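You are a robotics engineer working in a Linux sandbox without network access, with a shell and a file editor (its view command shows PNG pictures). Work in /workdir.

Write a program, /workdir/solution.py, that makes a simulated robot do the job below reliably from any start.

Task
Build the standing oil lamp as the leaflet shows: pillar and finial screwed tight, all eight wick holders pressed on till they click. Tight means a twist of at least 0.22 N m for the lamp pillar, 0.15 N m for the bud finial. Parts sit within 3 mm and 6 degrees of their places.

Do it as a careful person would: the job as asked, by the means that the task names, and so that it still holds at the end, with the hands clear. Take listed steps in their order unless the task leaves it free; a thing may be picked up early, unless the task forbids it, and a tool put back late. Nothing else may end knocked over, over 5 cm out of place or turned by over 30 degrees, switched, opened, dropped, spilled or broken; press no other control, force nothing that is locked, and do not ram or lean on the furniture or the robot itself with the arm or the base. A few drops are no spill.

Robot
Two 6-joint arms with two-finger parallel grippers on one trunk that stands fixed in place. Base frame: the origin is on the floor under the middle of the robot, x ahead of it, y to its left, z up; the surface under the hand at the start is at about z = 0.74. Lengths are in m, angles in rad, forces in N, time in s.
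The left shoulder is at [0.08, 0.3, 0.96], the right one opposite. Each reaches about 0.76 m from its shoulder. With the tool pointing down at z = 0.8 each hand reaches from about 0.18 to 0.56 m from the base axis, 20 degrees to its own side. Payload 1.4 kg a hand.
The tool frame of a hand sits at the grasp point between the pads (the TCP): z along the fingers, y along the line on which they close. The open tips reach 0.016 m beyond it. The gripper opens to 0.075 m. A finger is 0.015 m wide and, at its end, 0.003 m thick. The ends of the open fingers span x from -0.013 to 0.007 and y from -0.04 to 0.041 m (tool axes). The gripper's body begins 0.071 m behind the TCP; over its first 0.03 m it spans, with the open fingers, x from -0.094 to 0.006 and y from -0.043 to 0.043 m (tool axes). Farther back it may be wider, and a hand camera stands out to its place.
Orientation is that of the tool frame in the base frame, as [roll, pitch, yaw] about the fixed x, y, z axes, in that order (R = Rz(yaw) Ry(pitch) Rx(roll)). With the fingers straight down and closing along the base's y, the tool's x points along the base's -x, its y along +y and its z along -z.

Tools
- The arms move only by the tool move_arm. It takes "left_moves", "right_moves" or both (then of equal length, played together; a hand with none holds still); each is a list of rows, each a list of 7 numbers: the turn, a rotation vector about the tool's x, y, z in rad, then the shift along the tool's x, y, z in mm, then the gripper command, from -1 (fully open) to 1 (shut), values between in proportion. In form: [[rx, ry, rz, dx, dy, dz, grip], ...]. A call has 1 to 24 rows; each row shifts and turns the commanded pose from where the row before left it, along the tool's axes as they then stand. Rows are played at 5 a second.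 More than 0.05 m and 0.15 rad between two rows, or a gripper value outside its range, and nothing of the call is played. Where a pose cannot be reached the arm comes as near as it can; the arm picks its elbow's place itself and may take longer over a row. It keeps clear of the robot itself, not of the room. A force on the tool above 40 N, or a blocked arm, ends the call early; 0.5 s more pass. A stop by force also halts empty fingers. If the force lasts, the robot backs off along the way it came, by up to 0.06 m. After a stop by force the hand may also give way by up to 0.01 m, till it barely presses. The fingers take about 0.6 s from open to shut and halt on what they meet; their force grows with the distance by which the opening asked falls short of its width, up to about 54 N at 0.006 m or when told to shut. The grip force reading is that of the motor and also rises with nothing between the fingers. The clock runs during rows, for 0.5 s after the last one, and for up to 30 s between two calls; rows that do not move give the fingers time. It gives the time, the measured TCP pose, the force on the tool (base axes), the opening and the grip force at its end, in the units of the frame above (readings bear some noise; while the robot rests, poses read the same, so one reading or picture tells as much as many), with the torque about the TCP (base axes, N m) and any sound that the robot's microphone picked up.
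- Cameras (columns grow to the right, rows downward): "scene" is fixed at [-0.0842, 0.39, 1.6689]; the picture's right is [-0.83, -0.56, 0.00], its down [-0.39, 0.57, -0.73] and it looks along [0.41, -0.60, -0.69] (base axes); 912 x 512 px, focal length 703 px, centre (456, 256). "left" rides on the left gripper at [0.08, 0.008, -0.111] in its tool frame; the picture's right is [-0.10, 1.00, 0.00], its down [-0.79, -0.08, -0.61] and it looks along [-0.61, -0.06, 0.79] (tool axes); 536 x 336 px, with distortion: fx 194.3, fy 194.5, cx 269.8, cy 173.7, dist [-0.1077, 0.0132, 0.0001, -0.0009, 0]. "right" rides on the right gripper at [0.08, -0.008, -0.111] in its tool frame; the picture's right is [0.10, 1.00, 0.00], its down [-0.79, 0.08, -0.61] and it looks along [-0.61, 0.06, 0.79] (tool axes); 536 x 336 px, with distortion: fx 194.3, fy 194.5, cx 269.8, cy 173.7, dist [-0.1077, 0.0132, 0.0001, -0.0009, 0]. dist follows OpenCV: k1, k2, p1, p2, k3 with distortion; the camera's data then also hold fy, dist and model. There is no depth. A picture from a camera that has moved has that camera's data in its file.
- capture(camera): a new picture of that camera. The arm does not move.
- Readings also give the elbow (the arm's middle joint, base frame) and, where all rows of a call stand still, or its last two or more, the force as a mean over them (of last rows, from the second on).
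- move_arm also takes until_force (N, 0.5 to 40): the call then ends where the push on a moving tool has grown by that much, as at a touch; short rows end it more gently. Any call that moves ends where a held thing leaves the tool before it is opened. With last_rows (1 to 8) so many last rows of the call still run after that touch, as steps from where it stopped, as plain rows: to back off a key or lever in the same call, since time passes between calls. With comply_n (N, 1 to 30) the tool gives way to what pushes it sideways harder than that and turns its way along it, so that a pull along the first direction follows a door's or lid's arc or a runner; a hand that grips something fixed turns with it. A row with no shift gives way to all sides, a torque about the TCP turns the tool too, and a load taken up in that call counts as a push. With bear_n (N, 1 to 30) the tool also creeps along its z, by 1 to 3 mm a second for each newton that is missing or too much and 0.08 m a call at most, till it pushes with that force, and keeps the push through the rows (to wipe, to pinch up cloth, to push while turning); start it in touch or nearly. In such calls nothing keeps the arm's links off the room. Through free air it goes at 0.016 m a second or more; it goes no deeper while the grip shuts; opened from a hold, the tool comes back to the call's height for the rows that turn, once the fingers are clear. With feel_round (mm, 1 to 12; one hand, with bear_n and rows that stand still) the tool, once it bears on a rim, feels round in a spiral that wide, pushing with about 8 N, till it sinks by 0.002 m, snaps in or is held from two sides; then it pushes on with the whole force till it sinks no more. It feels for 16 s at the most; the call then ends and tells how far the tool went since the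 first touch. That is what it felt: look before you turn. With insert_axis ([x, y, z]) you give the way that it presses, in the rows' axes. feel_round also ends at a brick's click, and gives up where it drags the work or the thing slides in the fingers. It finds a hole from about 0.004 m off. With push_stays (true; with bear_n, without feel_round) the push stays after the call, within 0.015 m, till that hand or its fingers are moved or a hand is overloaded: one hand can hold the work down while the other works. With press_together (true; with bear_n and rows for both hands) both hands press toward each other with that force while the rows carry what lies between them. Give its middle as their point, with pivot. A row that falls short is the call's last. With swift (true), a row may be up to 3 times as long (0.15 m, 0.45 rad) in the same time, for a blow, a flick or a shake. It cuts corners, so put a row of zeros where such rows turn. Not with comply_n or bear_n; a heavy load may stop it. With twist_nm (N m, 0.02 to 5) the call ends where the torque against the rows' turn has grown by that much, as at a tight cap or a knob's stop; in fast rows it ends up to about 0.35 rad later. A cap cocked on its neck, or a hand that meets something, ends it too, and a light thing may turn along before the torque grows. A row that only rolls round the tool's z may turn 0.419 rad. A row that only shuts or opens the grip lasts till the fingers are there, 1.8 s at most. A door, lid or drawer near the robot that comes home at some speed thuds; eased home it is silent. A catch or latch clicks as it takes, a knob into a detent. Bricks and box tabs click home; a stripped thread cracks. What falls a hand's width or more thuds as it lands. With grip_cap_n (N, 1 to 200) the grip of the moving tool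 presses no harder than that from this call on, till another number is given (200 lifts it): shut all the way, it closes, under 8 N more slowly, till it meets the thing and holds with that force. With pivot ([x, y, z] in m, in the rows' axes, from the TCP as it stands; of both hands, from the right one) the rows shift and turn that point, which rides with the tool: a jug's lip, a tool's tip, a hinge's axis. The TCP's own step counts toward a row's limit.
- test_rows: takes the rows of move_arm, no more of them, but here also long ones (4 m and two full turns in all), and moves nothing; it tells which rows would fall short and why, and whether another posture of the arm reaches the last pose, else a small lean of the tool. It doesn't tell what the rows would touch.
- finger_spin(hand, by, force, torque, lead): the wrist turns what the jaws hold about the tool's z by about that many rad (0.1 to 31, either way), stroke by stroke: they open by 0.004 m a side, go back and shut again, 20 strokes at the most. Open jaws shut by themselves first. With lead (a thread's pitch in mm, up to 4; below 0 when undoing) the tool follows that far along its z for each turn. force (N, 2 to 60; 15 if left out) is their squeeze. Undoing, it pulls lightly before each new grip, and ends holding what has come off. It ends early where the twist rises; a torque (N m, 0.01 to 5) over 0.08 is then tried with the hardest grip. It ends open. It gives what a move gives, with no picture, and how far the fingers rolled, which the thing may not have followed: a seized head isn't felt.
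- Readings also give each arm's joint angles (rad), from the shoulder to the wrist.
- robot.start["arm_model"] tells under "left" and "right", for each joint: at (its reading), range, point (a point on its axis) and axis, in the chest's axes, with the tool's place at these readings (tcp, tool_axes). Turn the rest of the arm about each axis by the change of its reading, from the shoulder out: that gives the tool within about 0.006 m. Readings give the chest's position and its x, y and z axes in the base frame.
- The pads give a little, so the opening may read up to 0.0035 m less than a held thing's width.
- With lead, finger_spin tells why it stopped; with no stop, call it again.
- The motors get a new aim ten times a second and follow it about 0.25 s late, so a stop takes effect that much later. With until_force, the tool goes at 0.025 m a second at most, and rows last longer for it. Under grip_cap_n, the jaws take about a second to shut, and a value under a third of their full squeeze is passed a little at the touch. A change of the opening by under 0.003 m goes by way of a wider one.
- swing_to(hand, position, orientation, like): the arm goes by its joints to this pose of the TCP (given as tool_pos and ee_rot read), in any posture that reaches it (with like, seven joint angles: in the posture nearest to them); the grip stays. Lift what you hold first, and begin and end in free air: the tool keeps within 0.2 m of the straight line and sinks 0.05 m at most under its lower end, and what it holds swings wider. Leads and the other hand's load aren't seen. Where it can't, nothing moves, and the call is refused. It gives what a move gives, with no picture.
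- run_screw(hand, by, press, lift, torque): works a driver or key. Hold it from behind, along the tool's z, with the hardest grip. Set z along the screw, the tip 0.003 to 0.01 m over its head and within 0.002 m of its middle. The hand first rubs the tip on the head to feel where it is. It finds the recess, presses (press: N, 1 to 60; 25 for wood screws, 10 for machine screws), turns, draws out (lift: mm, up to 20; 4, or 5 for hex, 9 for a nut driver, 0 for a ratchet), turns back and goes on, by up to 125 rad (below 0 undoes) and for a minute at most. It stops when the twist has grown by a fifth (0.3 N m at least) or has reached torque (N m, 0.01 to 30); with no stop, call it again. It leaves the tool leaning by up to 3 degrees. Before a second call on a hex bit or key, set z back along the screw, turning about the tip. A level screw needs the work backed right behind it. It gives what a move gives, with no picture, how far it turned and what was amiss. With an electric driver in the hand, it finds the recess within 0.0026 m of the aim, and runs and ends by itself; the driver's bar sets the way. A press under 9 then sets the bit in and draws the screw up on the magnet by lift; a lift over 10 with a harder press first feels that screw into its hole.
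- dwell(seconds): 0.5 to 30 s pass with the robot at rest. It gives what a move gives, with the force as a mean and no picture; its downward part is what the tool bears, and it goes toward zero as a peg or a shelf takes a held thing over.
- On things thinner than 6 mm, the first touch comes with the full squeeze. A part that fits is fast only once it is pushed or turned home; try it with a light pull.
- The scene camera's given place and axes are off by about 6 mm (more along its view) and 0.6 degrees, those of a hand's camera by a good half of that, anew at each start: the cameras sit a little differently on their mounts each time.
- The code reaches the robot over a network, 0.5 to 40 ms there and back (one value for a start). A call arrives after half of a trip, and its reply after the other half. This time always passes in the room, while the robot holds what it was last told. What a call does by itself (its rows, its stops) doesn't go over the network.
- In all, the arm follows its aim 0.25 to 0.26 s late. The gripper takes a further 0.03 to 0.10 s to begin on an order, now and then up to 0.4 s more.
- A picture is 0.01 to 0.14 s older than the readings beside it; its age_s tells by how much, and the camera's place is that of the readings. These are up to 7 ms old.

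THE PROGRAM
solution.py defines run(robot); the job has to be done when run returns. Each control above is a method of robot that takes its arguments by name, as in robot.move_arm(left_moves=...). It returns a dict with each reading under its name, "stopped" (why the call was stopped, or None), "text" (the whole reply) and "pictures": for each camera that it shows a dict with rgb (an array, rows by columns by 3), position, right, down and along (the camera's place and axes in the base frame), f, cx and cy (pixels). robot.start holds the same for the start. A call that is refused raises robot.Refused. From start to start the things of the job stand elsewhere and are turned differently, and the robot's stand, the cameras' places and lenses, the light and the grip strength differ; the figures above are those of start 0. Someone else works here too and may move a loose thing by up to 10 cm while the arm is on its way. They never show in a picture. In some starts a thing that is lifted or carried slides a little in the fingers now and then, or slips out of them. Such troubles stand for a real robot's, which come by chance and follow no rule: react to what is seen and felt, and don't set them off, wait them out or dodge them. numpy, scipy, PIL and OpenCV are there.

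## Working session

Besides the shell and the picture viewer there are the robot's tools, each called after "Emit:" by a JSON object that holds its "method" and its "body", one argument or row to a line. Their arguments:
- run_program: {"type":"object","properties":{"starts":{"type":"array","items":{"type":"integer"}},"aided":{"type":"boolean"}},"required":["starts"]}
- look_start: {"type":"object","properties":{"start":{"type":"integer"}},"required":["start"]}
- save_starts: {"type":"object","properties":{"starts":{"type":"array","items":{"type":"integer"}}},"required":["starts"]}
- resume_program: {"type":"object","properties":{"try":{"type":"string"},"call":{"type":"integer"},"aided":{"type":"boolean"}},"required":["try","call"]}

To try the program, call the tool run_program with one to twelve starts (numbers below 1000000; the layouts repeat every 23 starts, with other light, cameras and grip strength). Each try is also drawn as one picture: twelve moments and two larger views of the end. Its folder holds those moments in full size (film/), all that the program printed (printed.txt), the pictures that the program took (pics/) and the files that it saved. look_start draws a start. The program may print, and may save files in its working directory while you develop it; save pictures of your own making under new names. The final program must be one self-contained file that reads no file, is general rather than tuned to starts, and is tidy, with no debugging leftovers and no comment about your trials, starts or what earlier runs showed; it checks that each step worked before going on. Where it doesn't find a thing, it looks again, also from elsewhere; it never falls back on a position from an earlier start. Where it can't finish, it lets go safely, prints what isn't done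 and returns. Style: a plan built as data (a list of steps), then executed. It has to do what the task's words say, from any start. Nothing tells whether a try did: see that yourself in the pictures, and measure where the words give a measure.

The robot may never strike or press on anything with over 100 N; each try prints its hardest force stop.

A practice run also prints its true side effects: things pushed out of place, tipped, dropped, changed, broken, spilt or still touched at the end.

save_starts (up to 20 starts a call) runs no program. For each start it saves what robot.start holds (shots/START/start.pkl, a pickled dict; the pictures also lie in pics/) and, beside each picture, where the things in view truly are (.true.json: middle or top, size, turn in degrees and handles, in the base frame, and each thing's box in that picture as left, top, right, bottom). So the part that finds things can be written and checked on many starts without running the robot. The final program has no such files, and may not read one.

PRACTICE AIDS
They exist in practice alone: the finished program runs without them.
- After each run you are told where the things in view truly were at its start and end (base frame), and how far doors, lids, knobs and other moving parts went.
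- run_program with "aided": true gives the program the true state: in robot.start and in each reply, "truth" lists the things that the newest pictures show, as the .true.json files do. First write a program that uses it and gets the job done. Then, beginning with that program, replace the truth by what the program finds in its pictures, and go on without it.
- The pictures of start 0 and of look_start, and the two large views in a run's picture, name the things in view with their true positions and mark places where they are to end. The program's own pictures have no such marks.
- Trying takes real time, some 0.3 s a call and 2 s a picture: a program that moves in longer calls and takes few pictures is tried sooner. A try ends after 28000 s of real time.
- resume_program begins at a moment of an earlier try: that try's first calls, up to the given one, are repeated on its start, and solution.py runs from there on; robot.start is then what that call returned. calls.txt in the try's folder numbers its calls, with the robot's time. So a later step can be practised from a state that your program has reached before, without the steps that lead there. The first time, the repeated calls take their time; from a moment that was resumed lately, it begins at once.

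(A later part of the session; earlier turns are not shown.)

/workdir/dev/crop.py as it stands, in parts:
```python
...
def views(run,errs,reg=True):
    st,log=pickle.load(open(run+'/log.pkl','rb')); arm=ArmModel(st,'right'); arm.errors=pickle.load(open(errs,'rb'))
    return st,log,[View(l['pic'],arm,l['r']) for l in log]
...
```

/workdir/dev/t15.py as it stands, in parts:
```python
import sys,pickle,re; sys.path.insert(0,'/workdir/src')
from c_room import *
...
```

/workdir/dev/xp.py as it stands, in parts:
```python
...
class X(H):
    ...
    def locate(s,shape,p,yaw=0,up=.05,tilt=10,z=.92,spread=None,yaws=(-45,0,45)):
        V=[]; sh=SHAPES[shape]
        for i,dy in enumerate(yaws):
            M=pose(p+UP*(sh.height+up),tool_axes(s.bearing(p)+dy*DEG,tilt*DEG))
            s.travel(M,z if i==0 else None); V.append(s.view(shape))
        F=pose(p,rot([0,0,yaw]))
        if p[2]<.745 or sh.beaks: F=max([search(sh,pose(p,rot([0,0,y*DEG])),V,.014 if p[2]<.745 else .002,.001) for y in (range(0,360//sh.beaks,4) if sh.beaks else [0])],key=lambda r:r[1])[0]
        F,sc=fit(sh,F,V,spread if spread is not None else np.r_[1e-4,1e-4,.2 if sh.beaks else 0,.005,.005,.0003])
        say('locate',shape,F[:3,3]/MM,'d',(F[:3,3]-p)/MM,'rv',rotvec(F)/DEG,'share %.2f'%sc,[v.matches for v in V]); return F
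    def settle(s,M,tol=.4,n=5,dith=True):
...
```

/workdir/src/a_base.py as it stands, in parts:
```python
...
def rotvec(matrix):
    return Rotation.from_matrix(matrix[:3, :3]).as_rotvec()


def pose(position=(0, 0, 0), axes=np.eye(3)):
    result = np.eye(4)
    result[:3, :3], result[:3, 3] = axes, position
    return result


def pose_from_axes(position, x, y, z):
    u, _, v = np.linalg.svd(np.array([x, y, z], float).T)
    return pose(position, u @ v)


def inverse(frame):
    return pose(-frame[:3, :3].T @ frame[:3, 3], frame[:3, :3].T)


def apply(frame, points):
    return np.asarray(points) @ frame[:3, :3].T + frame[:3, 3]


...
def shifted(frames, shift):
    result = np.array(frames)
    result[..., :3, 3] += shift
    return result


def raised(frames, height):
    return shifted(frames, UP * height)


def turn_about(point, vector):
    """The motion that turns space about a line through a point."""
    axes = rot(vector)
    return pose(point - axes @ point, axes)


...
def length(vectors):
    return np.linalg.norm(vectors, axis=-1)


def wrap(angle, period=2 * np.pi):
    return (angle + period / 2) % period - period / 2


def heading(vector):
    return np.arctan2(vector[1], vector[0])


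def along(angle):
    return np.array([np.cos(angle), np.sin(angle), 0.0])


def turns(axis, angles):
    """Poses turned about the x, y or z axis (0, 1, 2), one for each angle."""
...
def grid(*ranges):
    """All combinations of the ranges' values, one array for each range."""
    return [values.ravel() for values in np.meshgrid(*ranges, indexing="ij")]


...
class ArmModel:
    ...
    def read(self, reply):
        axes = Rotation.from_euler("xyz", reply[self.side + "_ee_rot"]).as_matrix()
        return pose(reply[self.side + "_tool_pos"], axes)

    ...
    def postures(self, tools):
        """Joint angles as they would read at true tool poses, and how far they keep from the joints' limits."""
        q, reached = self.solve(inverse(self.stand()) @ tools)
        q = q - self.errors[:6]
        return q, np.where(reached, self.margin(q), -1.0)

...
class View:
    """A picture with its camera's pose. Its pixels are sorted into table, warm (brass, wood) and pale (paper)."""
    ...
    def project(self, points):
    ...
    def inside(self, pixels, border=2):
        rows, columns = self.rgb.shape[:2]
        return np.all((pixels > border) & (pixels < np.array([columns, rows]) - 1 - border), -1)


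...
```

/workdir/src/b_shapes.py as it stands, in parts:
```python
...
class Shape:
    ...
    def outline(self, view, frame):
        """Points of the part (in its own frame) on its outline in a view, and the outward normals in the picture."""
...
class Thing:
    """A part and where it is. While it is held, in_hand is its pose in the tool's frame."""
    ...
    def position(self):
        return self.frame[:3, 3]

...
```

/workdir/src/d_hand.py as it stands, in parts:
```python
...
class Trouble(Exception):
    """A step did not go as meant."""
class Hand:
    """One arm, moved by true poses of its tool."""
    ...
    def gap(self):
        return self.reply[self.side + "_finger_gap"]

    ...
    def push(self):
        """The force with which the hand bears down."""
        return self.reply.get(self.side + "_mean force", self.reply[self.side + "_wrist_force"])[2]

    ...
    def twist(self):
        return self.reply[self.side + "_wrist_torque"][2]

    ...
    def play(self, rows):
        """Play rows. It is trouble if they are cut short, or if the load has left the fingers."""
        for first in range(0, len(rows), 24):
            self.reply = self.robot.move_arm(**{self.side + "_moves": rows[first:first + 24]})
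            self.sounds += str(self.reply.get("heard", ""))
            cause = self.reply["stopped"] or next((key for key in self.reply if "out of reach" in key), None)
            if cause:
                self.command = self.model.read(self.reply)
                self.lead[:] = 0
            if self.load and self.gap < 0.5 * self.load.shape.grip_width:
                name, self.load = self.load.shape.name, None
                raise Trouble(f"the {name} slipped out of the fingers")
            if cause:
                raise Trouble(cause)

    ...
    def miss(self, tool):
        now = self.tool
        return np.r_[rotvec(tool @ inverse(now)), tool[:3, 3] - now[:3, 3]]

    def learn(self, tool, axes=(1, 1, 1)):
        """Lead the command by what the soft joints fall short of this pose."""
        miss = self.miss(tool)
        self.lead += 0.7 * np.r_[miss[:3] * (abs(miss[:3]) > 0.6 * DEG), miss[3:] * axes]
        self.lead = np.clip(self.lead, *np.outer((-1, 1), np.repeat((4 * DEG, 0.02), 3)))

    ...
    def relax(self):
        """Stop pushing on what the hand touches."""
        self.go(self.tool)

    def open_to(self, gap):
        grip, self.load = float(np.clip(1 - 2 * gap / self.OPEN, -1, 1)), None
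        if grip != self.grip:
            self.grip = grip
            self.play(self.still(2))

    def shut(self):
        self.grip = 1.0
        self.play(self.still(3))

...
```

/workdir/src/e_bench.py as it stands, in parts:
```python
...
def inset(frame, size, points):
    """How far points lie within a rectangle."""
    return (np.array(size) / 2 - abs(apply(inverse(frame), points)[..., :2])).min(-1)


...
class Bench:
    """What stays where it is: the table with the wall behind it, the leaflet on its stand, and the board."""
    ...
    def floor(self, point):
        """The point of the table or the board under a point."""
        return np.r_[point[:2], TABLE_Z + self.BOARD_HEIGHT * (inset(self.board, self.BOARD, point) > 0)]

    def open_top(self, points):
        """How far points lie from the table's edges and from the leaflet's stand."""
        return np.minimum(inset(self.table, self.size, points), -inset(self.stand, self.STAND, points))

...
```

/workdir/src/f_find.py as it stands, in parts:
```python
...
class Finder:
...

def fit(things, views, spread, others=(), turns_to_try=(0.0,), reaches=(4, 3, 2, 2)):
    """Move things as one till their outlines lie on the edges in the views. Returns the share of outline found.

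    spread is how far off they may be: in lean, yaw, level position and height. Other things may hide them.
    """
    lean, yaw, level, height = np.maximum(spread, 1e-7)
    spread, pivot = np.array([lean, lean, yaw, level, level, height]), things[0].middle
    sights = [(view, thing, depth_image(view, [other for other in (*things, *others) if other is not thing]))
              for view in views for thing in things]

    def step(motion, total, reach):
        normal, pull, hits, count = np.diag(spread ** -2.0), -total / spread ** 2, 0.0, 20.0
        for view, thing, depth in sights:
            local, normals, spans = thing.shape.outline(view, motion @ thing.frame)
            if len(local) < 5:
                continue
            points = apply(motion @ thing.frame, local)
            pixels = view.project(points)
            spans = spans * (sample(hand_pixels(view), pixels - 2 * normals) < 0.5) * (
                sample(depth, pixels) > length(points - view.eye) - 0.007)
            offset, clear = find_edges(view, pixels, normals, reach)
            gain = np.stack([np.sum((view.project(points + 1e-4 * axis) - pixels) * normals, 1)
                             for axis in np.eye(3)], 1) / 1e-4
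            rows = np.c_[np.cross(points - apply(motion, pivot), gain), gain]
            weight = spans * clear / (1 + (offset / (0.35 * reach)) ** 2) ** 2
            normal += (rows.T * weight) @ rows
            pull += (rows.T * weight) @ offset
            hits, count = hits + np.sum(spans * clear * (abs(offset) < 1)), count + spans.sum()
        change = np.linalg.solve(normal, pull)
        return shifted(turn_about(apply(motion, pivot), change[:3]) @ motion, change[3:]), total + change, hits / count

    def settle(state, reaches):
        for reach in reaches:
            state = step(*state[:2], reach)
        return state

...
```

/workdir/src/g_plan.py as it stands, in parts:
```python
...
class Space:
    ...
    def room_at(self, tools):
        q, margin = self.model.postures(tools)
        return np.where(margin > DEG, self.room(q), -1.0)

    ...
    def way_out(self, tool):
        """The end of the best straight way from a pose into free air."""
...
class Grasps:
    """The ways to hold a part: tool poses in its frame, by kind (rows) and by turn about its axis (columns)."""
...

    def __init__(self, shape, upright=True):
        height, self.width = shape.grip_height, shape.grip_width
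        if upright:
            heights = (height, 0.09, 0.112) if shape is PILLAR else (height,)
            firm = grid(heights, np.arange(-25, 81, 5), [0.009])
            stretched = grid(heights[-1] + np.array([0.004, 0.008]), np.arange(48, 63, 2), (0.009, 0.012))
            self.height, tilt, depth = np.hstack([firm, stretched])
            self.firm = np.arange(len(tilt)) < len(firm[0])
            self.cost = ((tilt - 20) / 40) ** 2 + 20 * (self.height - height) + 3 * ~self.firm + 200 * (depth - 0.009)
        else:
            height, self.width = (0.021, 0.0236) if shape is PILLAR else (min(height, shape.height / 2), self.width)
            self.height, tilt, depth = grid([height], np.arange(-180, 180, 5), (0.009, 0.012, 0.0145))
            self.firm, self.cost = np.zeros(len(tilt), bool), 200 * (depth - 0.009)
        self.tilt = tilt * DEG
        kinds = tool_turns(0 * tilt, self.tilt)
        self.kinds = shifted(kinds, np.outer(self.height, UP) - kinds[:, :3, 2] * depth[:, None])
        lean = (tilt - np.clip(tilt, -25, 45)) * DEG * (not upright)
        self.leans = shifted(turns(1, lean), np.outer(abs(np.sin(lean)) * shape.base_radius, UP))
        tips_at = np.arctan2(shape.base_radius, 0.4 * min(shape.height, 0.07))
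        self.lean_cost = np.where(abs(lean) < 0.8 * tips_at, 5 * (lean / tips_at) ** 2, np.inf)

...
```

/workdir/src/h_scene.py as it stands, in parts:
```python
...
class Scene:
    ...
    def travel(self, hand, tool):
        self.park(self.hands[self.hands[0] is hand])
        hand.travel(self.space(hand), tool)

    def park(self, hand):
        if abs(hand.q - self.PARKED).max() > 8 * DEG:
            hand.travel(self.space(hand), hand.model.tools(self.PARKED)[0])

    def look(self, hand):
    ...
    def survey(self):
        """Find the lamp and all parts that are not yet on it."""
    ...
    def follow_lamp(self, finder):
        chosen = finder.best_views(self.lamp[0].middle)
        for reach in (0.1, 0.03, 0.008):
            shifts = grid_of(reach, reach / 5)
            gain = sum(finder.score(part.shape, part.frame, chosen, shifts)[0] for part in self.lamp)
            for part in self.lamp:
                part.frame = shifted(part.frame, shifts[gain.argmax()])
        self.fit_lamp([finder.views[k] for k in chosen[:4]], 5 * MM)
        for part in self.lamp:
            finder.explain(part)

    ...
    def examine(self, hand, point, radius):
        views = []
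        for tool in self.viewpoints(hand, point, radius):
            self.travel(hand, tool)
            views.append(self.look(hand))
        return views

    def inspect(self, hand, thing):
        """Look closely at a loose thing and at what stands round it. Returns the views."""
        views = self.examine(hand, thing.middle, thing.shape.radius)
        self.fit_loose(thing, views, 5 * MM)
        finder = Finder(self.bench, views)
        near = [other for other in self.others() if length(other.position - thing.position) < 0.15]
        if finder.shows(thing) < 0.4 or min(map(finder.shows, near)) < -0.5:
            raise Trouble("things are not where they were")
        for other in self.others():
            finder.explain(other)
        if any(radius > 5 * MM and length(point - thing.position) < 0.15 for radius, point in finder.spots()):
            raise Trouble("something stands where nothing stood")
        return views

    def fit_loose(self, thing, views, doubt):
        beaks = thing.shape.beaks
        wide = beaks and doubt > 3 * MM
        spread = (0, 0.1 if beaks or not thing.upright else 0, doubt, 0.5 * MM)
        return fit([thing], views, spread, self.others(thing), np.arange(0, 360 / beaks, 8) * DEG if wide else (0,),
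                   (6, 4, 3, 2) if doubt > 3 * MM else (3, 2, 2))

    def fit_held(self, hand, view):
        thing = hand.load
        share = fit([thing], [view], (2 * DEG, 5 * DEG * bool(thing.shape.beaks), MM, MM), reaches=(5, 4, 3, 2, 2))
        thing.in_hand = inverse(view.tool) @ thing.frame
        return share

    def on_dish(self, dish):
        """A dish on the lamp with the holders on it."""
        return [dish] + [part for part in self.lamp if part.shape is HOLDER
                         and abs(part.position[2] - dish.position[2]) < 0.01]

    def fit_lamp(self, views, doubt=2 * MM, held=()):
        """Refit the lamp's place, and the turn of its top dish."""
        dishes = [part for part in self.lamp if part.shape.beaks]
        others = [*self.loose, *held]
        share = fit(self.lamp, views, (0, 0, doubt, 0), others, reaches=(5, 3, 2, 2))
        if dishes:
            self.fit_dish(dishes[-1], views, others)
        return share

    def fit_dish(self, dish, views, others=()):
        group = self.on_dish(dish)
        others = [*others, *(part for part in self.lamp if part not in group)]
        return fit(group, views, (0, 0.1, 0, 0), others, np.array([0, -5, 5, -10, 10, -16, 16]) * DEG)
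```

```bash
cd /workdir; python - <<'E'
import re
p='src/f_find.py'; s=open(p).read()
a=s.index('def fit(things'); b=s.index('    sights = [')
s=s[:a]+'''def fit(things, views, turn, shift, others=(), turns_to_try=(0.0,), reaches=(4, 3, 2, 2), axes=np.eye(3)):
    """Move things as one till their outlines lie on the edges in the views. Returns the share of outline found.

    turn and shift tell how far off they may be, about and along the axes. Other things may hide them.
    """
    both, pivot = np.kron(np.eye(2), axes), things[0].middle
    prior = both / np.maximum(np.r_[turn, shift], 1e-6) ** 2 @ both.T
'''+s[b:]
s=s.replace("normal, pull, hits, count = np.diag(spread ** -2.0), -total / spread ** 2, 0.0, 20.0","normal, pull, hits, count = prior.copy(), -prior @ total, 0.0, 20.0")
open(p,'w').write(s)
p='src/h_scene.py'; s=open(p).read()
a=s.index('    def fit_loose(')
s=s[:a]+'''    def fit_loose(self, thing, views, doubt):
        beaks, rough = thing.shape.beaks, doubt > 3 * MM
        yaws = np.arange(0, 360 / beaks, 8) * DEG if beaks and rough else (0.0,)
        return fit([thing], views, 0.1 * UP * (beaks > 0 or not thing.upright), (doubt, doubt, 0.2 * MM),
                   self.others(thing), yaws, (6, 4, 3, 2) if rough else (3, 2, 2))

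    def fit_held(self, hand, view):
        """A held part can slide and swing between the pads, but hardly across them."""
        thing, across = hand.load, view.tool[:3, 1]
        axes = pose_from_axes(0, np.cross(across, thing.frame[:3, 2]), across, thing.frame[:3, 2])[:3, :3]
        share = fit([thing], [view], np.array([0.6, 2, 5 * (thing.shape.beaks > 0)]) * DEG,
                    np.array([0.8, 0.5, 0.8]) * MM, reaches=(5, 4, 3, 2, 2), axes=axes)
        thing.in_hand = inverse(view.tool) @ thing.frame
        return share

    def part(self, shape):
        return next(part for part in self.lamp if part.shape is shape)

    def on_dish(self, dish):
        """A dish on the lamp with the holders on it."""
        return [dish] + [part for part in self.lamp if part.shape is HOLDER
                         and abs(part.position[2] - dish.position[2]) < 0.01]

    def fit_lamp(self, views, doubt=2 * MM, held=()):
        """Refit the lamp's place, and the turn of its dishes."""
        others = [*self.loose, *held]
        share = fit(self.lamp, views, (0, 0, 0), (doubt, doubt, 0), others, reaches=(5, 3, 2, 2))
        for dish in self.lamp:
            if dish.shape.beaks:
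                group = self.on_dish(dish)
                fit(group, views, 0.1 * UP, (0, 0, 0), others + [part for part in self.lamp if part not in group],
                    np.array([0, -6, 6, -13, 13]) * DEG)
        return share
'''
open(p,'w').write(s)
p='src/g_plan.py'; s=open(p).read()
s=s.replace('''    def __init__(self, shape, upright=True):
        height, self.width = shape.grip_height, shape.grip_width
        if upright:
            heights = (height, 0.09, 0.112) if shape is PILLAR else (height,)
''','''    def __init__(self, shape, upright=True, grip=None):
        height, self.width = grip or (shape.grip_height, shape.grip_width)
        if upright:
            heights = (height, 0.09, 0.112) if shape is PILLAR and not grip else (height,)
''')
open(p,'w').write(s)
E
cat > src/i_build.py <<'E'
from h_scene import *


# ---------------------------------------------------------------- taking parts up and putting them down

HOVER, PICK_ROOM, RELEASE_ROOM = 0.03, 0.01, 0.007


class Move:
    """The best way for a hand to take a thing to a place, given the costs of grasps there and here."""

    def __init__(self, hand, thing, grasps, here, there, place, turn_cost=0.0):
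        spins = np.arange(len(Grasps.SPINS))
        total = here[:, :, None] + there[:, None] + (turn_cost + 0.0 * spins)[spins - spins[:, None]]
        kind, first, last = np.unravel_index(total.argmin(), total.shape)
        self.hand, self.thing, self.width, self.cost = hand, thing, grasps.width, total.min()
        self.grasp = turns(2, Grasps.SPINS[first]) @ grasps.kinds[kind]
        self.end = place @ turns(2, Grasps.SPINS[last]) @ grasps.leans[kind] @ turns(2, -Grasps.SPINS[first])


def cheapest(moves):
    return min((move for move in moves if np.isfinite(move.cost)), key=lambda move: move.cost, default=None)


class Handling(Scene):
    """Picking and placing on the table."""

    def pick_costs(self, hand, thing, grasps, frame=None):
        frame = thing.frame if frame is None else frame
        space = self.space(hand, grasps.width + PICK_ROOM, [thing])
        return grasps.cost[:, None] + space.cost(grasps.tools(frame), (0, HOVER), apply(frame, thing.shape.cloud))

    def free_spots(self, thing, hands):
        """Places on the table with room round them for a thing, the handiest for some hands first."""
        spots = np.column_stack(grid(np.arange(0.24, 0.6, 0.02), np.arange(-0.6, 0.61, 0.02), [TABLE_Z]))
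        room = np.min([self.bench.open_top(spots), -inset(self.bench.board, Bench.BOARD, spots) + 0.02]
                      + [length((spots - other.position)[:, :2]) - other.shape.radius for other in self.others(thing)], 0)
        room -= thing.shape.radius
        reach = np.max([abs(length((spots - hand.model.base)[:, :2]) - 0.36) for hand in hands], 0)
        cost, found = reach - 1.5 * np.minimum(room, 0.08) + 0.05 * length(spots - thing.position), []
        for k in np.argsort(cost):
            if room[k] > 0.02 and all(length(spots[k] - other) > 0.05 for other in found):
                found.append(spots[k])
        return [pose(spot) for spot in found[:10]]

    def relay(self, thing, onward=None, hands=()):
        """A move that stands a thing on a free spot, from which it can go onward."""
        grasps, found = Grasps(thing.shape, thing.upright), []
        for hand in self.hands:
            here = self.pick_costs(hand, thing, grasps)
            space = self.space(hand, grasps.width + RELEASE_ROOM, [thing])
            for spot in self.free_spots(thing, [hand, *hands]) if np.isfinite(here.min()) else ():
                there = space.cost(grasps.tools(spot, True), (0, HOVER)) + grasps.lean_cost[:, None]
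                move = Move(hand, thing, grasps, here, there, spot)
                if onward and np.isfinite(move.cost):
                    move.cost += min(then.cost for then in onward(thing, spot))
                found.append(move)
                if move.cost < here.min() + 6:
                    break
        return cheapest(found)

    def grip(self, hand, tool, width):
        """Go down to a pose from just above it, and shut the fingers on something of this width."""
        hand.settle(raised(tool, 0.8 * HOVER), 1.5 * MM)
        if hand.lower(tool, 0.01) > 3.5 * MM:
            raise Trouble("the fingers met something")
        hand.shut()
        if abs(hand.gap + MM - width) > 2.5 * MM:
            hand.open_to(width + PICK_ROOM)
            raise Trouble("the fingers did not close on the part")

    def pick(self, move):
        hand, thing = move.hand, move.thing
        hand.open_to(move.width + PICK_ROOM)
        self.travel(hand, raised(thing.frame @ move.grasp, HOVER))
        if self.fit_loose(thing, [self.look(hand)], 2 * MM) < 0.25:
            raise Trouble(f"the {thing.shape.name} is not where it was")
        tool = thing.frame @ move.grasp
        self.grip(hand, tool, move.width)
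        off = inverse(hand.tool) @ tool
        thing.in_hand = pose(off[:3, 3] * (1, 0, 1), rot(rotvec(off) * (0, 1, 0))) @ inverse(move.grasp)
        self.loose.remove(thing)
        hand.load = thing
        hand.go(raised(tool, HOVER))
        self.fit_held(hand, self.look(hand))

    def release(self, hand):
        hand.relax()
        hand.open_to(hand.gap + MM + RELEASE_ROOM)

    def put_down(self, hand, end):
        thing = hand.load
        self.travel(hand, raised(end @ inverse(thing.in_hand), HOVER))
        self.fit_held(hand, self.look(hand))
        tool = end @ inverse(thing.in_hand)
        hand.settle(raised(tool, 0.015), 2 * MM)
        if hand.lower(tool, 4 * MM, 6 * MM, 2 * MM, 2 * MM) > 6 * MM:
            hand.go(raised(tool, HOVER))
            raise Trouble(f"the {thing.shape.name} came down on something")
        stood = hand.tool @ thing.in_hand
        self.release(hand)
        thing.frame = pose(self.bench.floor(stood[:3, 3]), rot(UP * heading(stood[:, 0])))
        self.loose.append(thing)
        hand.go(raised(tool, HOVER))

    def fetch(self, shape, onward, hands):
        """Take up a part of this shape so that it can go onward, by way of a free spot if need be."""
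        inspected = None
        for _ in range(8):
            things = [thing for thing in self.loose if thing.shape is shape]
            if not things:
                raise Trouble(f"no {shape.name} is to be seen")
            things.sort(key=lambda thing: (thing is not inspected, not thing.upright, min(
                length(thing.position - hand.model.base) for hand in hands)))
            move, direct = self.next_move(things, onward, hands)
            if (move.thing, move.hand) != (inspected, self.looker):
                inspected, self.looker = move.thing, move.hand
                self.inspect(move.hand, move.thing)
                continue
            self.pick(move)
            if direct:
                return move
            self.put_down(move.hand, move.end)
            self.looker = None
        raise Trouble(f"the {shape.name} cannot be brought within reach")

    def next_move(self, things, onward, hands):
        """The easiest move for one of some things, and whether it takes the thing all the way."""
        found = []
        for thing in things:
            direct = cheapest(onward(thing, thing.frame)) if thing.upright else None
            relay = None if direct and direct.cost < 8 else self.relay(thing, onward, hands)
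            if relay:
                relay.cost += 2
            found += [(move, move is direct) for move in (direct, relay) if move]
            if any(move.cost < 12 for move, _ in found):
                break
        if not found:
            raise Trouble(f"the {things[0].shape.name} cannot be grasped")
        return min(found, key=lambda entry: entry[0].cost)


# ---------------------------------------------------------------- building the lamp

def runs(space, tools, cost):
    """For each grasp, through how many further spins it can be turned clockwise."""
    q = space.model.postures(tools)[0]
    step = (cost < 6) & np.roll(cost < 6, 1, 1) & (abs(q - np.roll(q, 1, 1)).max(-1) < 35 * DEG)
    return np.cumprod([np.roll(step, k, 1) for k in range(15)], 0).sum(0)


class Builder(Handling):
    """The steps of the plan."""

    SEARCH = [np.zeros(3)] * 2 + [radius * MM * along(angle * DEG) for radius, angles in (
        (2.5, (0, 180, 120, 300, 60, 240)), (4.5, (30, 210, 150, 330, 90, 270))) for angle in angles]
    FREE_THREAD, PITCH = 5 * MM, 1.25 * MM
    looker = None

    def onward(self, shape, place, lift, turn_cost=0.0, turning=False):
        """How parts can go to a place on the lamp: the hands that reach it, and a function that rates the moves."""
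        grasps, costs = Grasps(shape), {}
        for hand in self.hands:
            space, tools = self.space(hand, grasps.width + RELEASE_ROOM), grasps.tools(place)
            cost = np.full(tools.shape[:2], np.inf)
            cost[grasps.firm] = space.cost(tools[grasps.firm], (0, lift / 2, lift))
            if turning:
                cost += 1.5 * np.maximum(6 - runs(space, tools, cost), 0)
            if np.isfinite(cost.min()):
                costs[hand] = cost

        def moves(thing, frame):
            return [Move(hand, thing, grasps, self.pick_costs(hand, thing, grasps, frame), cost, place, turn_cost)
                    for hand, cost in costs.items()]

        return moves, costs

    def join(self, part, frame):
        part.frame = frame
        self.lamp.append(part)
        self.unused.remove(part.shape)

    def look_at_lamp(self, hand):
        view = self.look(hand)
        if hand.load:
            self.fit_held(hand, view)
        if self.fit_lamp([view], held=[hand.load] if hand.load else []) < 0.2:
            raise Trouble("the lamp is not where it was")
        return view

    def find_foot(self):
        self.survey()
        foot = next((thing for thing in self.loose if thing.shape is FOOT), None)
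        if not foot:
            raise Trouble("the foot is not to be seen")
        self.inspect(min(self.hands, key=lambda hand: length(foot.position - hand.model.base)), foot)
        self.loose.remove(foot)
        self.join(foot, foot.frame)

    def seat(self, height, yaw):
        return pose(self.lamp[0].position + height * UP, rot(UP * yaw))

    def enter(self, hand, place, rim, depth, **how):
        """Lower the held part over a rod or pin, whose tip is rim above its place, till it is in by depth.

        place is a function, since the place may shift with each look at the lamp. Returns the tool's pose there.
        """
        self.travel(hand, raised(place() @ inverse(hand.load.in_hand), rim + 0.014))
        for k, offset in enumerate(self.SEARCH):
            if k < 2 or k % 3 == 2:
                self.look_at_lamp(hand)
            tool = shifted(place() @ inverse(hand.load.in_hand), offset)
            hand.settle(raised(tool, rim + 0.01))
            if hand.lower(raised(tool, rim - depth), depth + 3 * MM, **how) < depth - 2.8 * MM or "snap" in hand.sounds:
                return tool
            hand.go(raised(tool, rim + 0.014))
        raise Trouble(f"the {hand.load.shape.name} does not go on")

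    def mount(self, shape, height, screwed=False):
        """Slide a part down the rod, or start it on the rod's thread."""
        height += self.FREE_THREAD * screwed
        rim = max(part.position[2] + part.shape.height for part in self.lamp if part.shape in (FOOT, PILLAR)) - TABLE_Z - height
        aligned = shape is THREE_DISH
        turn_cost = np.where(np.arange(len(Grasps.SPINS)) % 2 * aligned, np.inf, 0.0)
        reference = (lambda: self.part(FIVE_DISH).yaw) if aligned else (lambda: 0.0)
        moves, costs = self.onward(shape, self.seat(height, reference()), rim + 0.014, turn_cost, screwed)
        if not costs:
            raise Trouble("no hand reaches the lamp")
        before = reference()
        move = self.fetch(shape, moves, list(costs))
        hand, part, yaw = move.hand, move.thing, heading(move.end[:, 0]) - before

        def place():
            return self.seat(height, yaw + reference())

        tool = self.enter(hand, place, rim, min(rim, 0.012), beyond=3 * MM * screwed, step=2 * MM)
        if screwed:
            self.start_thread(hand, tool, place()[:3, 3])
        else:
            hand.lower(tool, 0.1, 4 * MM, 4 * MM, 5 * MM, guided=True)
        self.release(hand)
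        self.join(part, place())
        self.check_seat(hand, part)

    def start_thread(self, hand, tool, axis):
        space = self.space(hand, without=self.lamp)
        for angle in np.arange(10, 91, 10) * DEG:
            turned = turn_about(axis, -UP * angle) @ raised(tool, -MM)
            if space.room_at(turned[None])[0] < 3 * MM:
                break
            hand.go(turned)

    def check_seat(self, hand, part):
        """Back off, and see that a part sits where it belongs."""
        hand.go(self.space(hand).way_out(hand.tool))
        view, seen = self.look_at_lamp(hand), Thing(part.shape, part.frame)
        share = fit([seen], [view], (0, 0, 0), (0, 0, 3 * MM), self.others(part))
        self.checked = share, (seen.position - part.position)[2]

    def press_holder(self, shape):
        """Press a holder on a free pin of a dish, the furthest that a hand can serve."""
        dish = self.part(shape)
        for _ in range(4):
            taken = [part.position for part in self.on_dish(dish)]
            pins = [pin for pin in shape.pins if length(apply(dish.frame, pin) - taken).min() > 0.01]
            base = min((hand.model.base for hand in self.hands), key=lambda base: length(base - dish.position))
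            pins.sort(key=lambda pin: -length(apply(dish.frame, pin) - base))
            for pin in pins:
                moves, costs = self.onward(HOLDER, pose(apply(dish.frame, pin)), 0.024)
                if costs and min(cost.min() for cost in costs.values()) < 5:
                    return self.press_on(self.fetch(HOLDER, moves, list(costs)), dish, pin)
            away = wrap(heading(base - dish.position) - heading(apply(dish.frame, pins[-1]) - dish.position))
            self.turn_dish(dish, np.sign(away) * 48 * DEG)
        raise Trouble("no hand reaches the pin")

    def press_on(self, move, dish, pin):
        hand, holder = move.hand, move.thing

        def place():
            return pose(apply(dish.frame, pin), move.end[:3, :3])

        tool = self.enter(hand, place, 7 * MM, 7 * MM, beyond=6 * MM, give=4 * MM, step=2 * MM)
        if "snap" not in hand.sounds:
            hand.lower(tool, 0.01, 0.012, 8 * MM, 2 * MM, guided=True)
        if "snap" not in hand.sounds:
            hand.go(raised(tool, HOVER))
            raise Trouble("the holder does not click")
        self.release(hand)
        self.join(holder, place())
        hand.go(raised(tool, 0.024))
        self.check_seat(hand, holder)

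    def turn_dish(self, dish, angle):
        """Turn a dish on the rod by one of its holders."""
        grasps, group, found = Grasps(HOLDER), self.on_dish(dish), []
        turn = turn_about(dish.position, UP * angle)
        for hand in self.hands:
            space = self.space(hand, grasps.width + PICK_ROOM, group)
            for holder in group[1:]:
                tools = grasps.tools(holder.frame)
                cost = self.pick_costs(hand, holder, grasps) + space.cost(turn @ tools, (0, HOVER))
                cost[~grasps.firm] = np.inf
                found.append((cost.min(), hand, holder, inverse(holder.frame) @ tools.reshape(-1, 4, 4)[cost.argmin()]))
        cost, hand, holder, grasp = min(found, key=lambda entry: entry[0], default=(np.inf,) * 4)
        if not np.isfinite(cost):
            raise Trouble(f"the {dish.shape.name} cannot be turned")
        goal = dish.yaw + angle
        hand.open_to(grasps.width + PICK_ROOM)
        self.travel(hand, raised(holder.frame @ grasp, HOVER))
        self.look_at_lamp(hand)
        self.grip(hand, holder.frame @ grasp, grasps.width)
        angle, tool = wrap(goal - dish.yaw), hand.tool
        arc = [turn_about(dish.position, UP * part) for part in np.linspace(0, angle, int(abs(angle) / 0.1) + 2)[1:]]
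        hand.go(*(turn @ tool for turn in arc))
        for part in group:
            part.frame = arc[-1] @ part.frame
        self.release(hand)
        hand.go(raised(hand.tool, HOVER))
        self.look_at_lamp(hand)

    def beak_offset(self):
        """How far the upper dish must turn to have a beak over one of the lower dish."""
        upper, lower = self.part(THREE_DISH), self.part(FIVE_DISH)
        hand = min(self.hands, key=lambda hand: length(upper.position - hand.model.base))
        self.fit_lamp(self.examine(hand, (upper.position + lower.position) / 2, FIVE_DISH.radius))
        return wrap(lower.yaw - upper.yaw, 24 * DEG)

    def align_dishes(self):
        for _ in range(5):
            offset = self.beak_offset()
            if abs(offset) < 2.5 * DEG:
                return
            self.turn_dish(self.part(THREE_DISH), offset)
        raise Trouble("the beaks are not in line")

    def stroke(self, part, grip):
        """The hand, the grasp and the angle of the best stroke for screwing a part in."""
        grasps, found = Grasps(part.shape, grip=grip), []
        tools = grasps.tools(pose(part.position))[grasps.firm]
        for hand in self.hands:
            space = self.space(hand, grasps.width + RELEASE_ROOM, [part])
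            cost = space.cost(tools, (-self.FREE_THREAD, 3 * MM), part.points)
            count = runs(space, tools, cost)
            for kind, spin in np.argwhere(count > 0):
                for steps in range(1, count[kind, spin] + 1):
                    worst = cost[kind, spin - np.arange(steps + 1)].max()
                    found.append((worst + 0.3 * grasps.cost[kind] + 20 / steps, hand, tools[kind, spin], steps))
        if not found:
            raise Trouble(f"the {part.shape.name} cannot be turned")
        _, hand, tool, steps = min(found, key=lambda entry: entry[0])
        return hand, shifted(tool, -part.position), steps * Grasps.SPINS[1]

    def tighten(self, shape, height, grip, torque):
        """Screw a part in, stroke by stroke, till the twist exceeds that of an empty stroke by the torque."""
        part = self.part(shape)
        hand, grasp, span = self.stroke(part, grip)

        def tool(angle):
            return shifted(turns(2, -angle) @ grasp, part.position)

        hand.open_to(grip[1] + RELEASE_ROOM)
        self.travel(hand, tool(0))
        self.look_at_lamp(hand)
        angles, idle = np.arange(0, span + DEG, 12 * DEG), []
        for angle in angles[1:]:
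            hand.go(tool(angle))
            hand.learn(tool(angle))
            idle.append(hand.twist)
        angle, turned = span, 0.0
        while turned < 7 * 2 * np.pi:
            hand.go(*(tool(back) for back in np.arange(angle, -4 * DEG, -7 * DEG)))
            self.look_at_lamp(hand)
            hand.settle(tool(0))
            hand.shut()
            if abs(hand.gap + MM - grip[1]) > 3 * MM:
                hand.open_to(grip[1] + PICK_ROOM)
                raise Trouble(f"the fingers did not close on the {shape.name}")
            angle, twist, start = 0.0, 0.0, part.frame
            while angle < span - DEG and twist < torque:
                angle = min(angle + (12 if twist < 0.3 * torque else 4) * DEG, span)
                sunk = min(self.PITCH * angle / (2 * np.pi), start[2, 3] - TABLE_Z - height)
                part.frame = raised(start, -sunk)
                hand.go(tool(angle))
                twist = hand.twist - np.interp(angle, angles[1:], idle)
            turned += angle
            self.release(hand)
            if twist >= torque:
                part.frame = self.seat(height, part.yaw)
                return self.check_seat(hand, part)
        raise Trouble(f"the {shape.name} does not come tight")

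    def park_hands(self):
        for hand in self.hands:
            self.park(hand)

    def let_go(self):
        """Stand on the table whatever is held, and take the hands out of the way."""
        for hand in self.hands:
            thing = hand.load
            if thing:
                hand.go(self.space(hand).way_out(hand.tool))
                thing.frame = hand.tool @ thing.in_hand
                ends = np.array([spot @ turns(2, Grasps.SPINS) for spot in self.free_spots(thing, [hand])]).reshape(-1, 4, 4)
                cost = self.space(hand).cost(ends @ inverse(thing.in_hand), (0, HOVER))
                self.put_down(hand, ends[cost.argmin()])
            elif hand.grip > 0:
                hand.open_to(hand.gap + PICK_ROOM)
        self.park_hands()


# ---------------------------------------------------------------- the plan

MARGIN = 1.7
PLAN = [
    ("find the foot", Builder.find_foot),
    ("slide the drip plate on", Builder.mount, DRIP_PLATE, 0.032),
    ("slide the knop on", Builder.mount, KNOP, 0.056),
    ("slide the ribbed ring on", Builder.mount, RING, 0.086),
    ("start the pillar", Builder.mount, PILLAR, 0.104, True),
    ("screw the pillar tight", Builder.tighten, PILLAR, 0.104, (0.0386, 0.0344), 0.22 * MARGIN),
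    ("slide the five-beaked dish on", Builder.mount, FIVE_DISH, 0.144),
    *[(f"press holder {k} on the five-beaked dish", Builder.press_holder, FIVE_DISH) for k in range(1, 6)],
    ("slide the baluster on", Builder.mount, BALUSTER, 0.168),
    ("slide the three-beaked dish on", Builder.mount, THREE_DISH, 0.2),
    *[(f"press holder {k} on the three-beaked dish", Builder.press_holder, THREE_DISH) for k in range(1, 4)],
    ("bring the beaks in line", Builder.align_dishes),
    ("start the finial", Builder.mount, FINIAL, 0.222, True),
    ("screw the finial tight", Builder.tighten, FINIAL, 0.222, (0.025, 0.026), 0.15 * MARGIN),
    ("take the hands away", Builder.park_hands),
]
E
cat > dev/trace.py <<'E'
"""Development wrapper: logs, checkpoints, overlays."""
import sys,pickle,time,os,io,traceback,functools
sys.path.insert(0,'/workdir/src')
import i_build as B
from i_build import *
import f_find,h_scene,d_hand
np.set_printoptions(precision=1,suppress=True,linewidth=200)
LOG=None; R=None; DEPTH=[0]; T0=time.time()
def log(*a):
    if LOG: print('%4d %4.0f'%(R.n,time.time()-T0),' '*DEPTH[0]+' '.join(str(x) for x in a),file=LOG,flush=True)
def fmt(x):
    if isinstance(x,Thing): return '%s@%s/%.0f'%(x.shape.name[:6],np.round(x.position*1e3,1),x.yaw/DEG)
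    if isinstance(x,Shape): return x.name[:6]
    if isinstance(x,Hand): return x.side[0].upper()
    if isinstance(x,Move): return 'Move(%s %s c%.1f tilt%.0f)'%(fmt(x.hand),fmt(x.thing),x.cost,np.arccos(-x.grasp[2,2])/DEG)
    if isinstance(x,np.ndarray) and x.shape==(4,4): return 'T%s/t%.0f'%(np.round(x[:3,3]*1e3,1),np.arccos(min(1,abs(x[2,2])))/DEG)
    if isinstance(x,(float,np.floating)): return '%.4g'%x
    if isinstance(x,View): return 'v%s'%getattr(x,'n','?')
    if isinstance(x,(list,tuple)): return '['+' '.join(fmt(y) for y in x[:4])+(' ..' if len(x)>4 else '')+']'
    if isinstance(x,np.ndarray): return str(np.round(x,3)) if x.size<5 else 'arr'
    if isinstance(x,(bool,int,str,type(None))): return str(x)
    return '.'
def wrap_(cls,name,before=True,extra=None):
    f=getattr(cls,name)
    @functools.wraps(f)
    def g(self,*a,**k):
        head='%s(%s)'%(name,' '.join(map(fmt,a)))
        if before: log(head)
        DEPTH[0]+=1
        try: r=f(self,*a,**k)
        finally: DEPTH[0]-=1
        if extra or not before: log(head if not before else '/'+name,'->',fmt(r),extra(self,r,*a) if extra else '')
        return r
    setattr(cls,name,g)
class Robot:
    def __init__(s,r,n=0): s.r,s.start,s.n,s.truth,s.Refused=r,r.start,n,r.start.get('truth'),r.Refused; s.M=open('moves.txt','w')
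    def __getattr__(s,k):
        f=getattr(s.r,k)
        def g(**a):
            s.n+=1; r=f(**a); s.truth=r.get('truth',s.truth)
            if k=='move_arm':
                side=next(iter(a))[:-6]
                print(s.n,side[0],len(a[side+'_moves']),np.array(r[side+'_tool_pos'])*1e3,'F',r[side+'_wrist_force'],'T',r[side+'_wrist_torque'],'g%.1f'%(1e3*r[side+'_finger_gap']),r['stopped'] or '',r.get('heard',''),file=s.M,flush=True)
                if r['stopped'] or r.get('heard'): log('!!',r['stopped'],r.get('heard'))
            return r
        return g
def overlay(view,things,name):
    im=cv2.resize(np.uint8(view.rgb[...,::-1]),None,fx=2,fy=2,interpolation=cv2.INTER_CUBIC)
    for t in things:
        if not view.inside(view.project(t.points)).any(): continue
        p=view.project(apply(t.frame,t.shape.outline(view,t.frame)[0]))
        for u,v in np.int32(p*2+1): im[min(v,671),min(u,1071)]=(255,0,255) if t.in_hand is None else (0,0,255)
    cv2.imwrite(name,im,[cv2.IMWRITE_JPEG_QUALITY,88])
class P(pickle.Pickler):
    def persistent_id(s,o): return o.name if isinstance(o,Shape) else 'robot' if isinstance(o,Robot) else None
class U(pickle.Unpickler):
    def persistent_load(s,i): return R if i=='robot' else next(x for x in SHAPES if x.name==i)
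def save(o,f):
    with open(f,'wb') as h: P(h).dump(o)
def load(f): return U(open(f,'rb')).load()
def small(v):
    w=View.__new__(View); w.__dict__={k:x for k,x in v.__dict__.items() if k not in('edges','hand')}; w.rgb=np.uint8(v.rgb); return w
def instrument():
    for n in 'survey inspect pick put_down fetch enter turn_dish let_go release start_thread follow_lamp'.split(): wrap_(Builder,n)
    for n in 'next_move stroke beak_offset'.split(): wrap_(Builder,n,False)
    wrap_(Builder,'check_seat',True,lambda s,r,*a:fmt(getattr(s,'checked',None)))
    wrap_(Hand,'travel',False,lambda s,r,sp,t:'miss %s'%(s.miss(t)/np.repeat((DEG,MM),3)))
    wrap_(Hand,'settle',False,lambda s,r,t,*a:'miss %s'%(s.miss(t)/np.repeat((DEG,MM),3)))
    wrap_(Hand,'lower',False,lambda s,r,t,*a:'miss %s F%s %s'%(s.miss(t)/np.repeat((DEG,MM),3),s.reply[s.side+'_wrist_force'],s.sounds))
    wrap_(Hand,'shut',False,lambda s,r:'gap %.1f'%(s.gap*1e3))
    pic=Hand.picture
    def picture(s):
        v=pic(s); v.n=R.n; return v
    Hand.picture=picture
    wrap_(Builder,'look',False,lambda s,v,h:'m%s slack%s'%(getattr(v,'matches',None),v.slack/DEG*10))
    F=f_find.fit
    def fit_(things,views,*a,**k):
        old=things[0].frame; m=things[0].middle; r=F(things,views,*a,**k)
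        log('fit',fmt(things[0]),len(things),fmt(views),'share %.2f'%r,'d',(things[0].middle-m)*1e3,'r',rotvec(things[0].frame@inverse(old))/DEG); return r
    h_scene.fit=B.fit=fit_
    def shot(name):
        f=getattr(Builder,name)
        def g(s,*a,**k):
            pre=[(t.shape,t.frame,t.in_hand) for t in s.others()+[h.load for h in s.hands if h.load]]
            r=f(s,*a,**k); views=[x for x in a if isinstance(x,(View,list))][0]; views=views if isinstance(views,list) else [views]
            things=s.others()+[h.load for h in s.hands if h.load]
            for v in views:
                overlay(v,things,'ov/%d.jpg'%v.n); save((small(v),pre,[(t.shape,t.frame,t.in_hand) for t in things],R.truth),'ov/%d.pkl'%v.n)
            return r
        setattr(Builder,name,g)
    for n in('fit_loose','fit_held','fit_lamp'): shot(n)
def run(robot,resume=None,last=99,attempts=1):
    global LOG,R
    LOG=open('log.txt','w'); R=Robot(robot); os.makedirs('ov',exist_ok=True); instrument(); first=0
    if resume:
        first,R.n,b=load(resume)
    else: b=Builder(R)
    for k,(name,action,*args) in enumerate(PLAN[:last]):
        if k<first: continue
        if k: save((k,R.n,b),'ck%d.pkl'%k)
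        log('=====',k,name); save(R.truth,'truth%d.pkl'%k)
        for attempt in range(attempts):
            try:
                if attempt: b.let_go(); b.survey()
                getattr(b,action.__name__)(*args); break
            except Trouble as e:
                log('TROUBLE',e); print(k,name,'TROUBLE',e,'call',R.n); save((k,R.n,b),'fail.pkl')
            except Exception:
                log(traceback.format_exc()); print(traceback.format_exc()[-900:]); return
        else: return
    save((last,R.n,b),'ck%d.pkl'%min(last,len(PLAN))); save(R.truth,'truth_end.pkl'); print('done',R.n,'calls %.0f s'%(time.time()-T0))
E
mv dev/trace.py dev/tracer.py
cat > solution.py <<'E'
import sys
sys.path.insert(0,'/workdir/dev')
import tracer
def run(robot):
    tracer.run(robot)
E
OMP_NUM_THREADS=1 python -c "
import sys; sys.path.insert(0,'dev'); import tracer"; head -5 runs/015_start19/calls.txt; ls runs/015_start19
```

```text
1 1.8 s move_arm
2 2.9 s move_arm
3 2.9 s test_rows
4 2.9 s test_rows
5 2.9 s test_rows
R.pkl
calls.txt
film
film.png
pics
printed.txt
solution.py
```

Emit:
{"method": "run_program", "body": {
  "starts": [0],
  "aided": true
}}

```text
start 0: the program ran to its end; ended at 816 s after 627 calls; force stops 0; side effects: none; picture: runs/016_start0/film.png
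truly, at the start (base frame, m): oil lamp foot middle [0.44, -0.35, 0.797], turned -81.0 degrees; drip plate middle [0.45, -0.505, 0.752], turned -90.0 degrees; pot-shaped knop middle [0.313, -0.215, 0.755], turned 178.0 degrees; ribbed ring middle [0.422, -0.014, 0.749], turned -72.0 degrees; five-beaked oil dish middle [0.428, -0.17, 0.752], turned -90.0 degrees; lamp baluster middle [0.548, -0.113, 0.756], turned -40.0 degrees; three-beaked oil dish middle [0.45, -0.67, 0.751], turned 86.0 degrees; lamp pillar middle [0.331, -0.573, 0.804], turned -10.0 degrees; bud finial middle [0.31, -0.681, 0.764], turned 163.0 degrees; wick holder middle [0.219, -0.263, 0.755], turned -85.0 degrees; wick holder middle [0.218, -0.563, 0.755], turned 172.0 degrees; wick holder middle [0.228, -0.158, 0.755], turned 114.0 degrees; wick holder middle [0.278, -0.638, 0.755], turned 111.0 degrees; wick holder middle [0.523, -0.165, 0.755], turned -111.0 degrees; wick holder middle [0.264, -0.117, 0.755], turned -75.0 degrees; wick holder middle [0.311, -0.167, 0.755], turned -170.0 degrees
truly, at the end (base frame, m): oil lamp foot middle [0.44, -0.351, 0.797], turned -81.0 degrees; drip plate middle [0.44, -0.351, 0.784], turned -90.0 degrees; pot-shaped knop middle [0.44, -0.351, 0.811], turned 81.0 degrees; ribbed ring middle [0.441, -0.351, 0.835], turned -84.0 degrees; five-beaked oil dish middle [0.435, -0.354, 0.896], turned -68.0 degrees; lamp baluster middle [0.548, -0.113, 0.756], turned -40.0 degrees; three-beaked oil dish middle [0.45, -0.67, 0.751], turned 86.0 degrees; lamp pillar middle [0.44, -0.351, 0.908], turned -76.0 degrees; bud finial middle [0.31, -0.681, 0.764], turned 163.0 degrees; wick holder middle [0.219, -0.263, 0.755], turned -85.0 degrees; wick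 holder middle [0.218, -0.563, 0.755], turned 172.0 degrees; wick holder middle [0.228, -0.158, 0.755], turned 114.0 degrees; wick holder middle [0.278, -0.638, 0.755], turned 111.0 degrees; wick holder middle [0.523, -0.165, 0.755], turned -111.0 degrees; wick holder middle [0.264, -0.117, 0.755], turned -75.0 degrees; wick holder middle [0.311, -0.167, 0.755], turned -170.0 degrees
7 press holder 1 on the five-beaked dish TROUBLE no free way call 627
```

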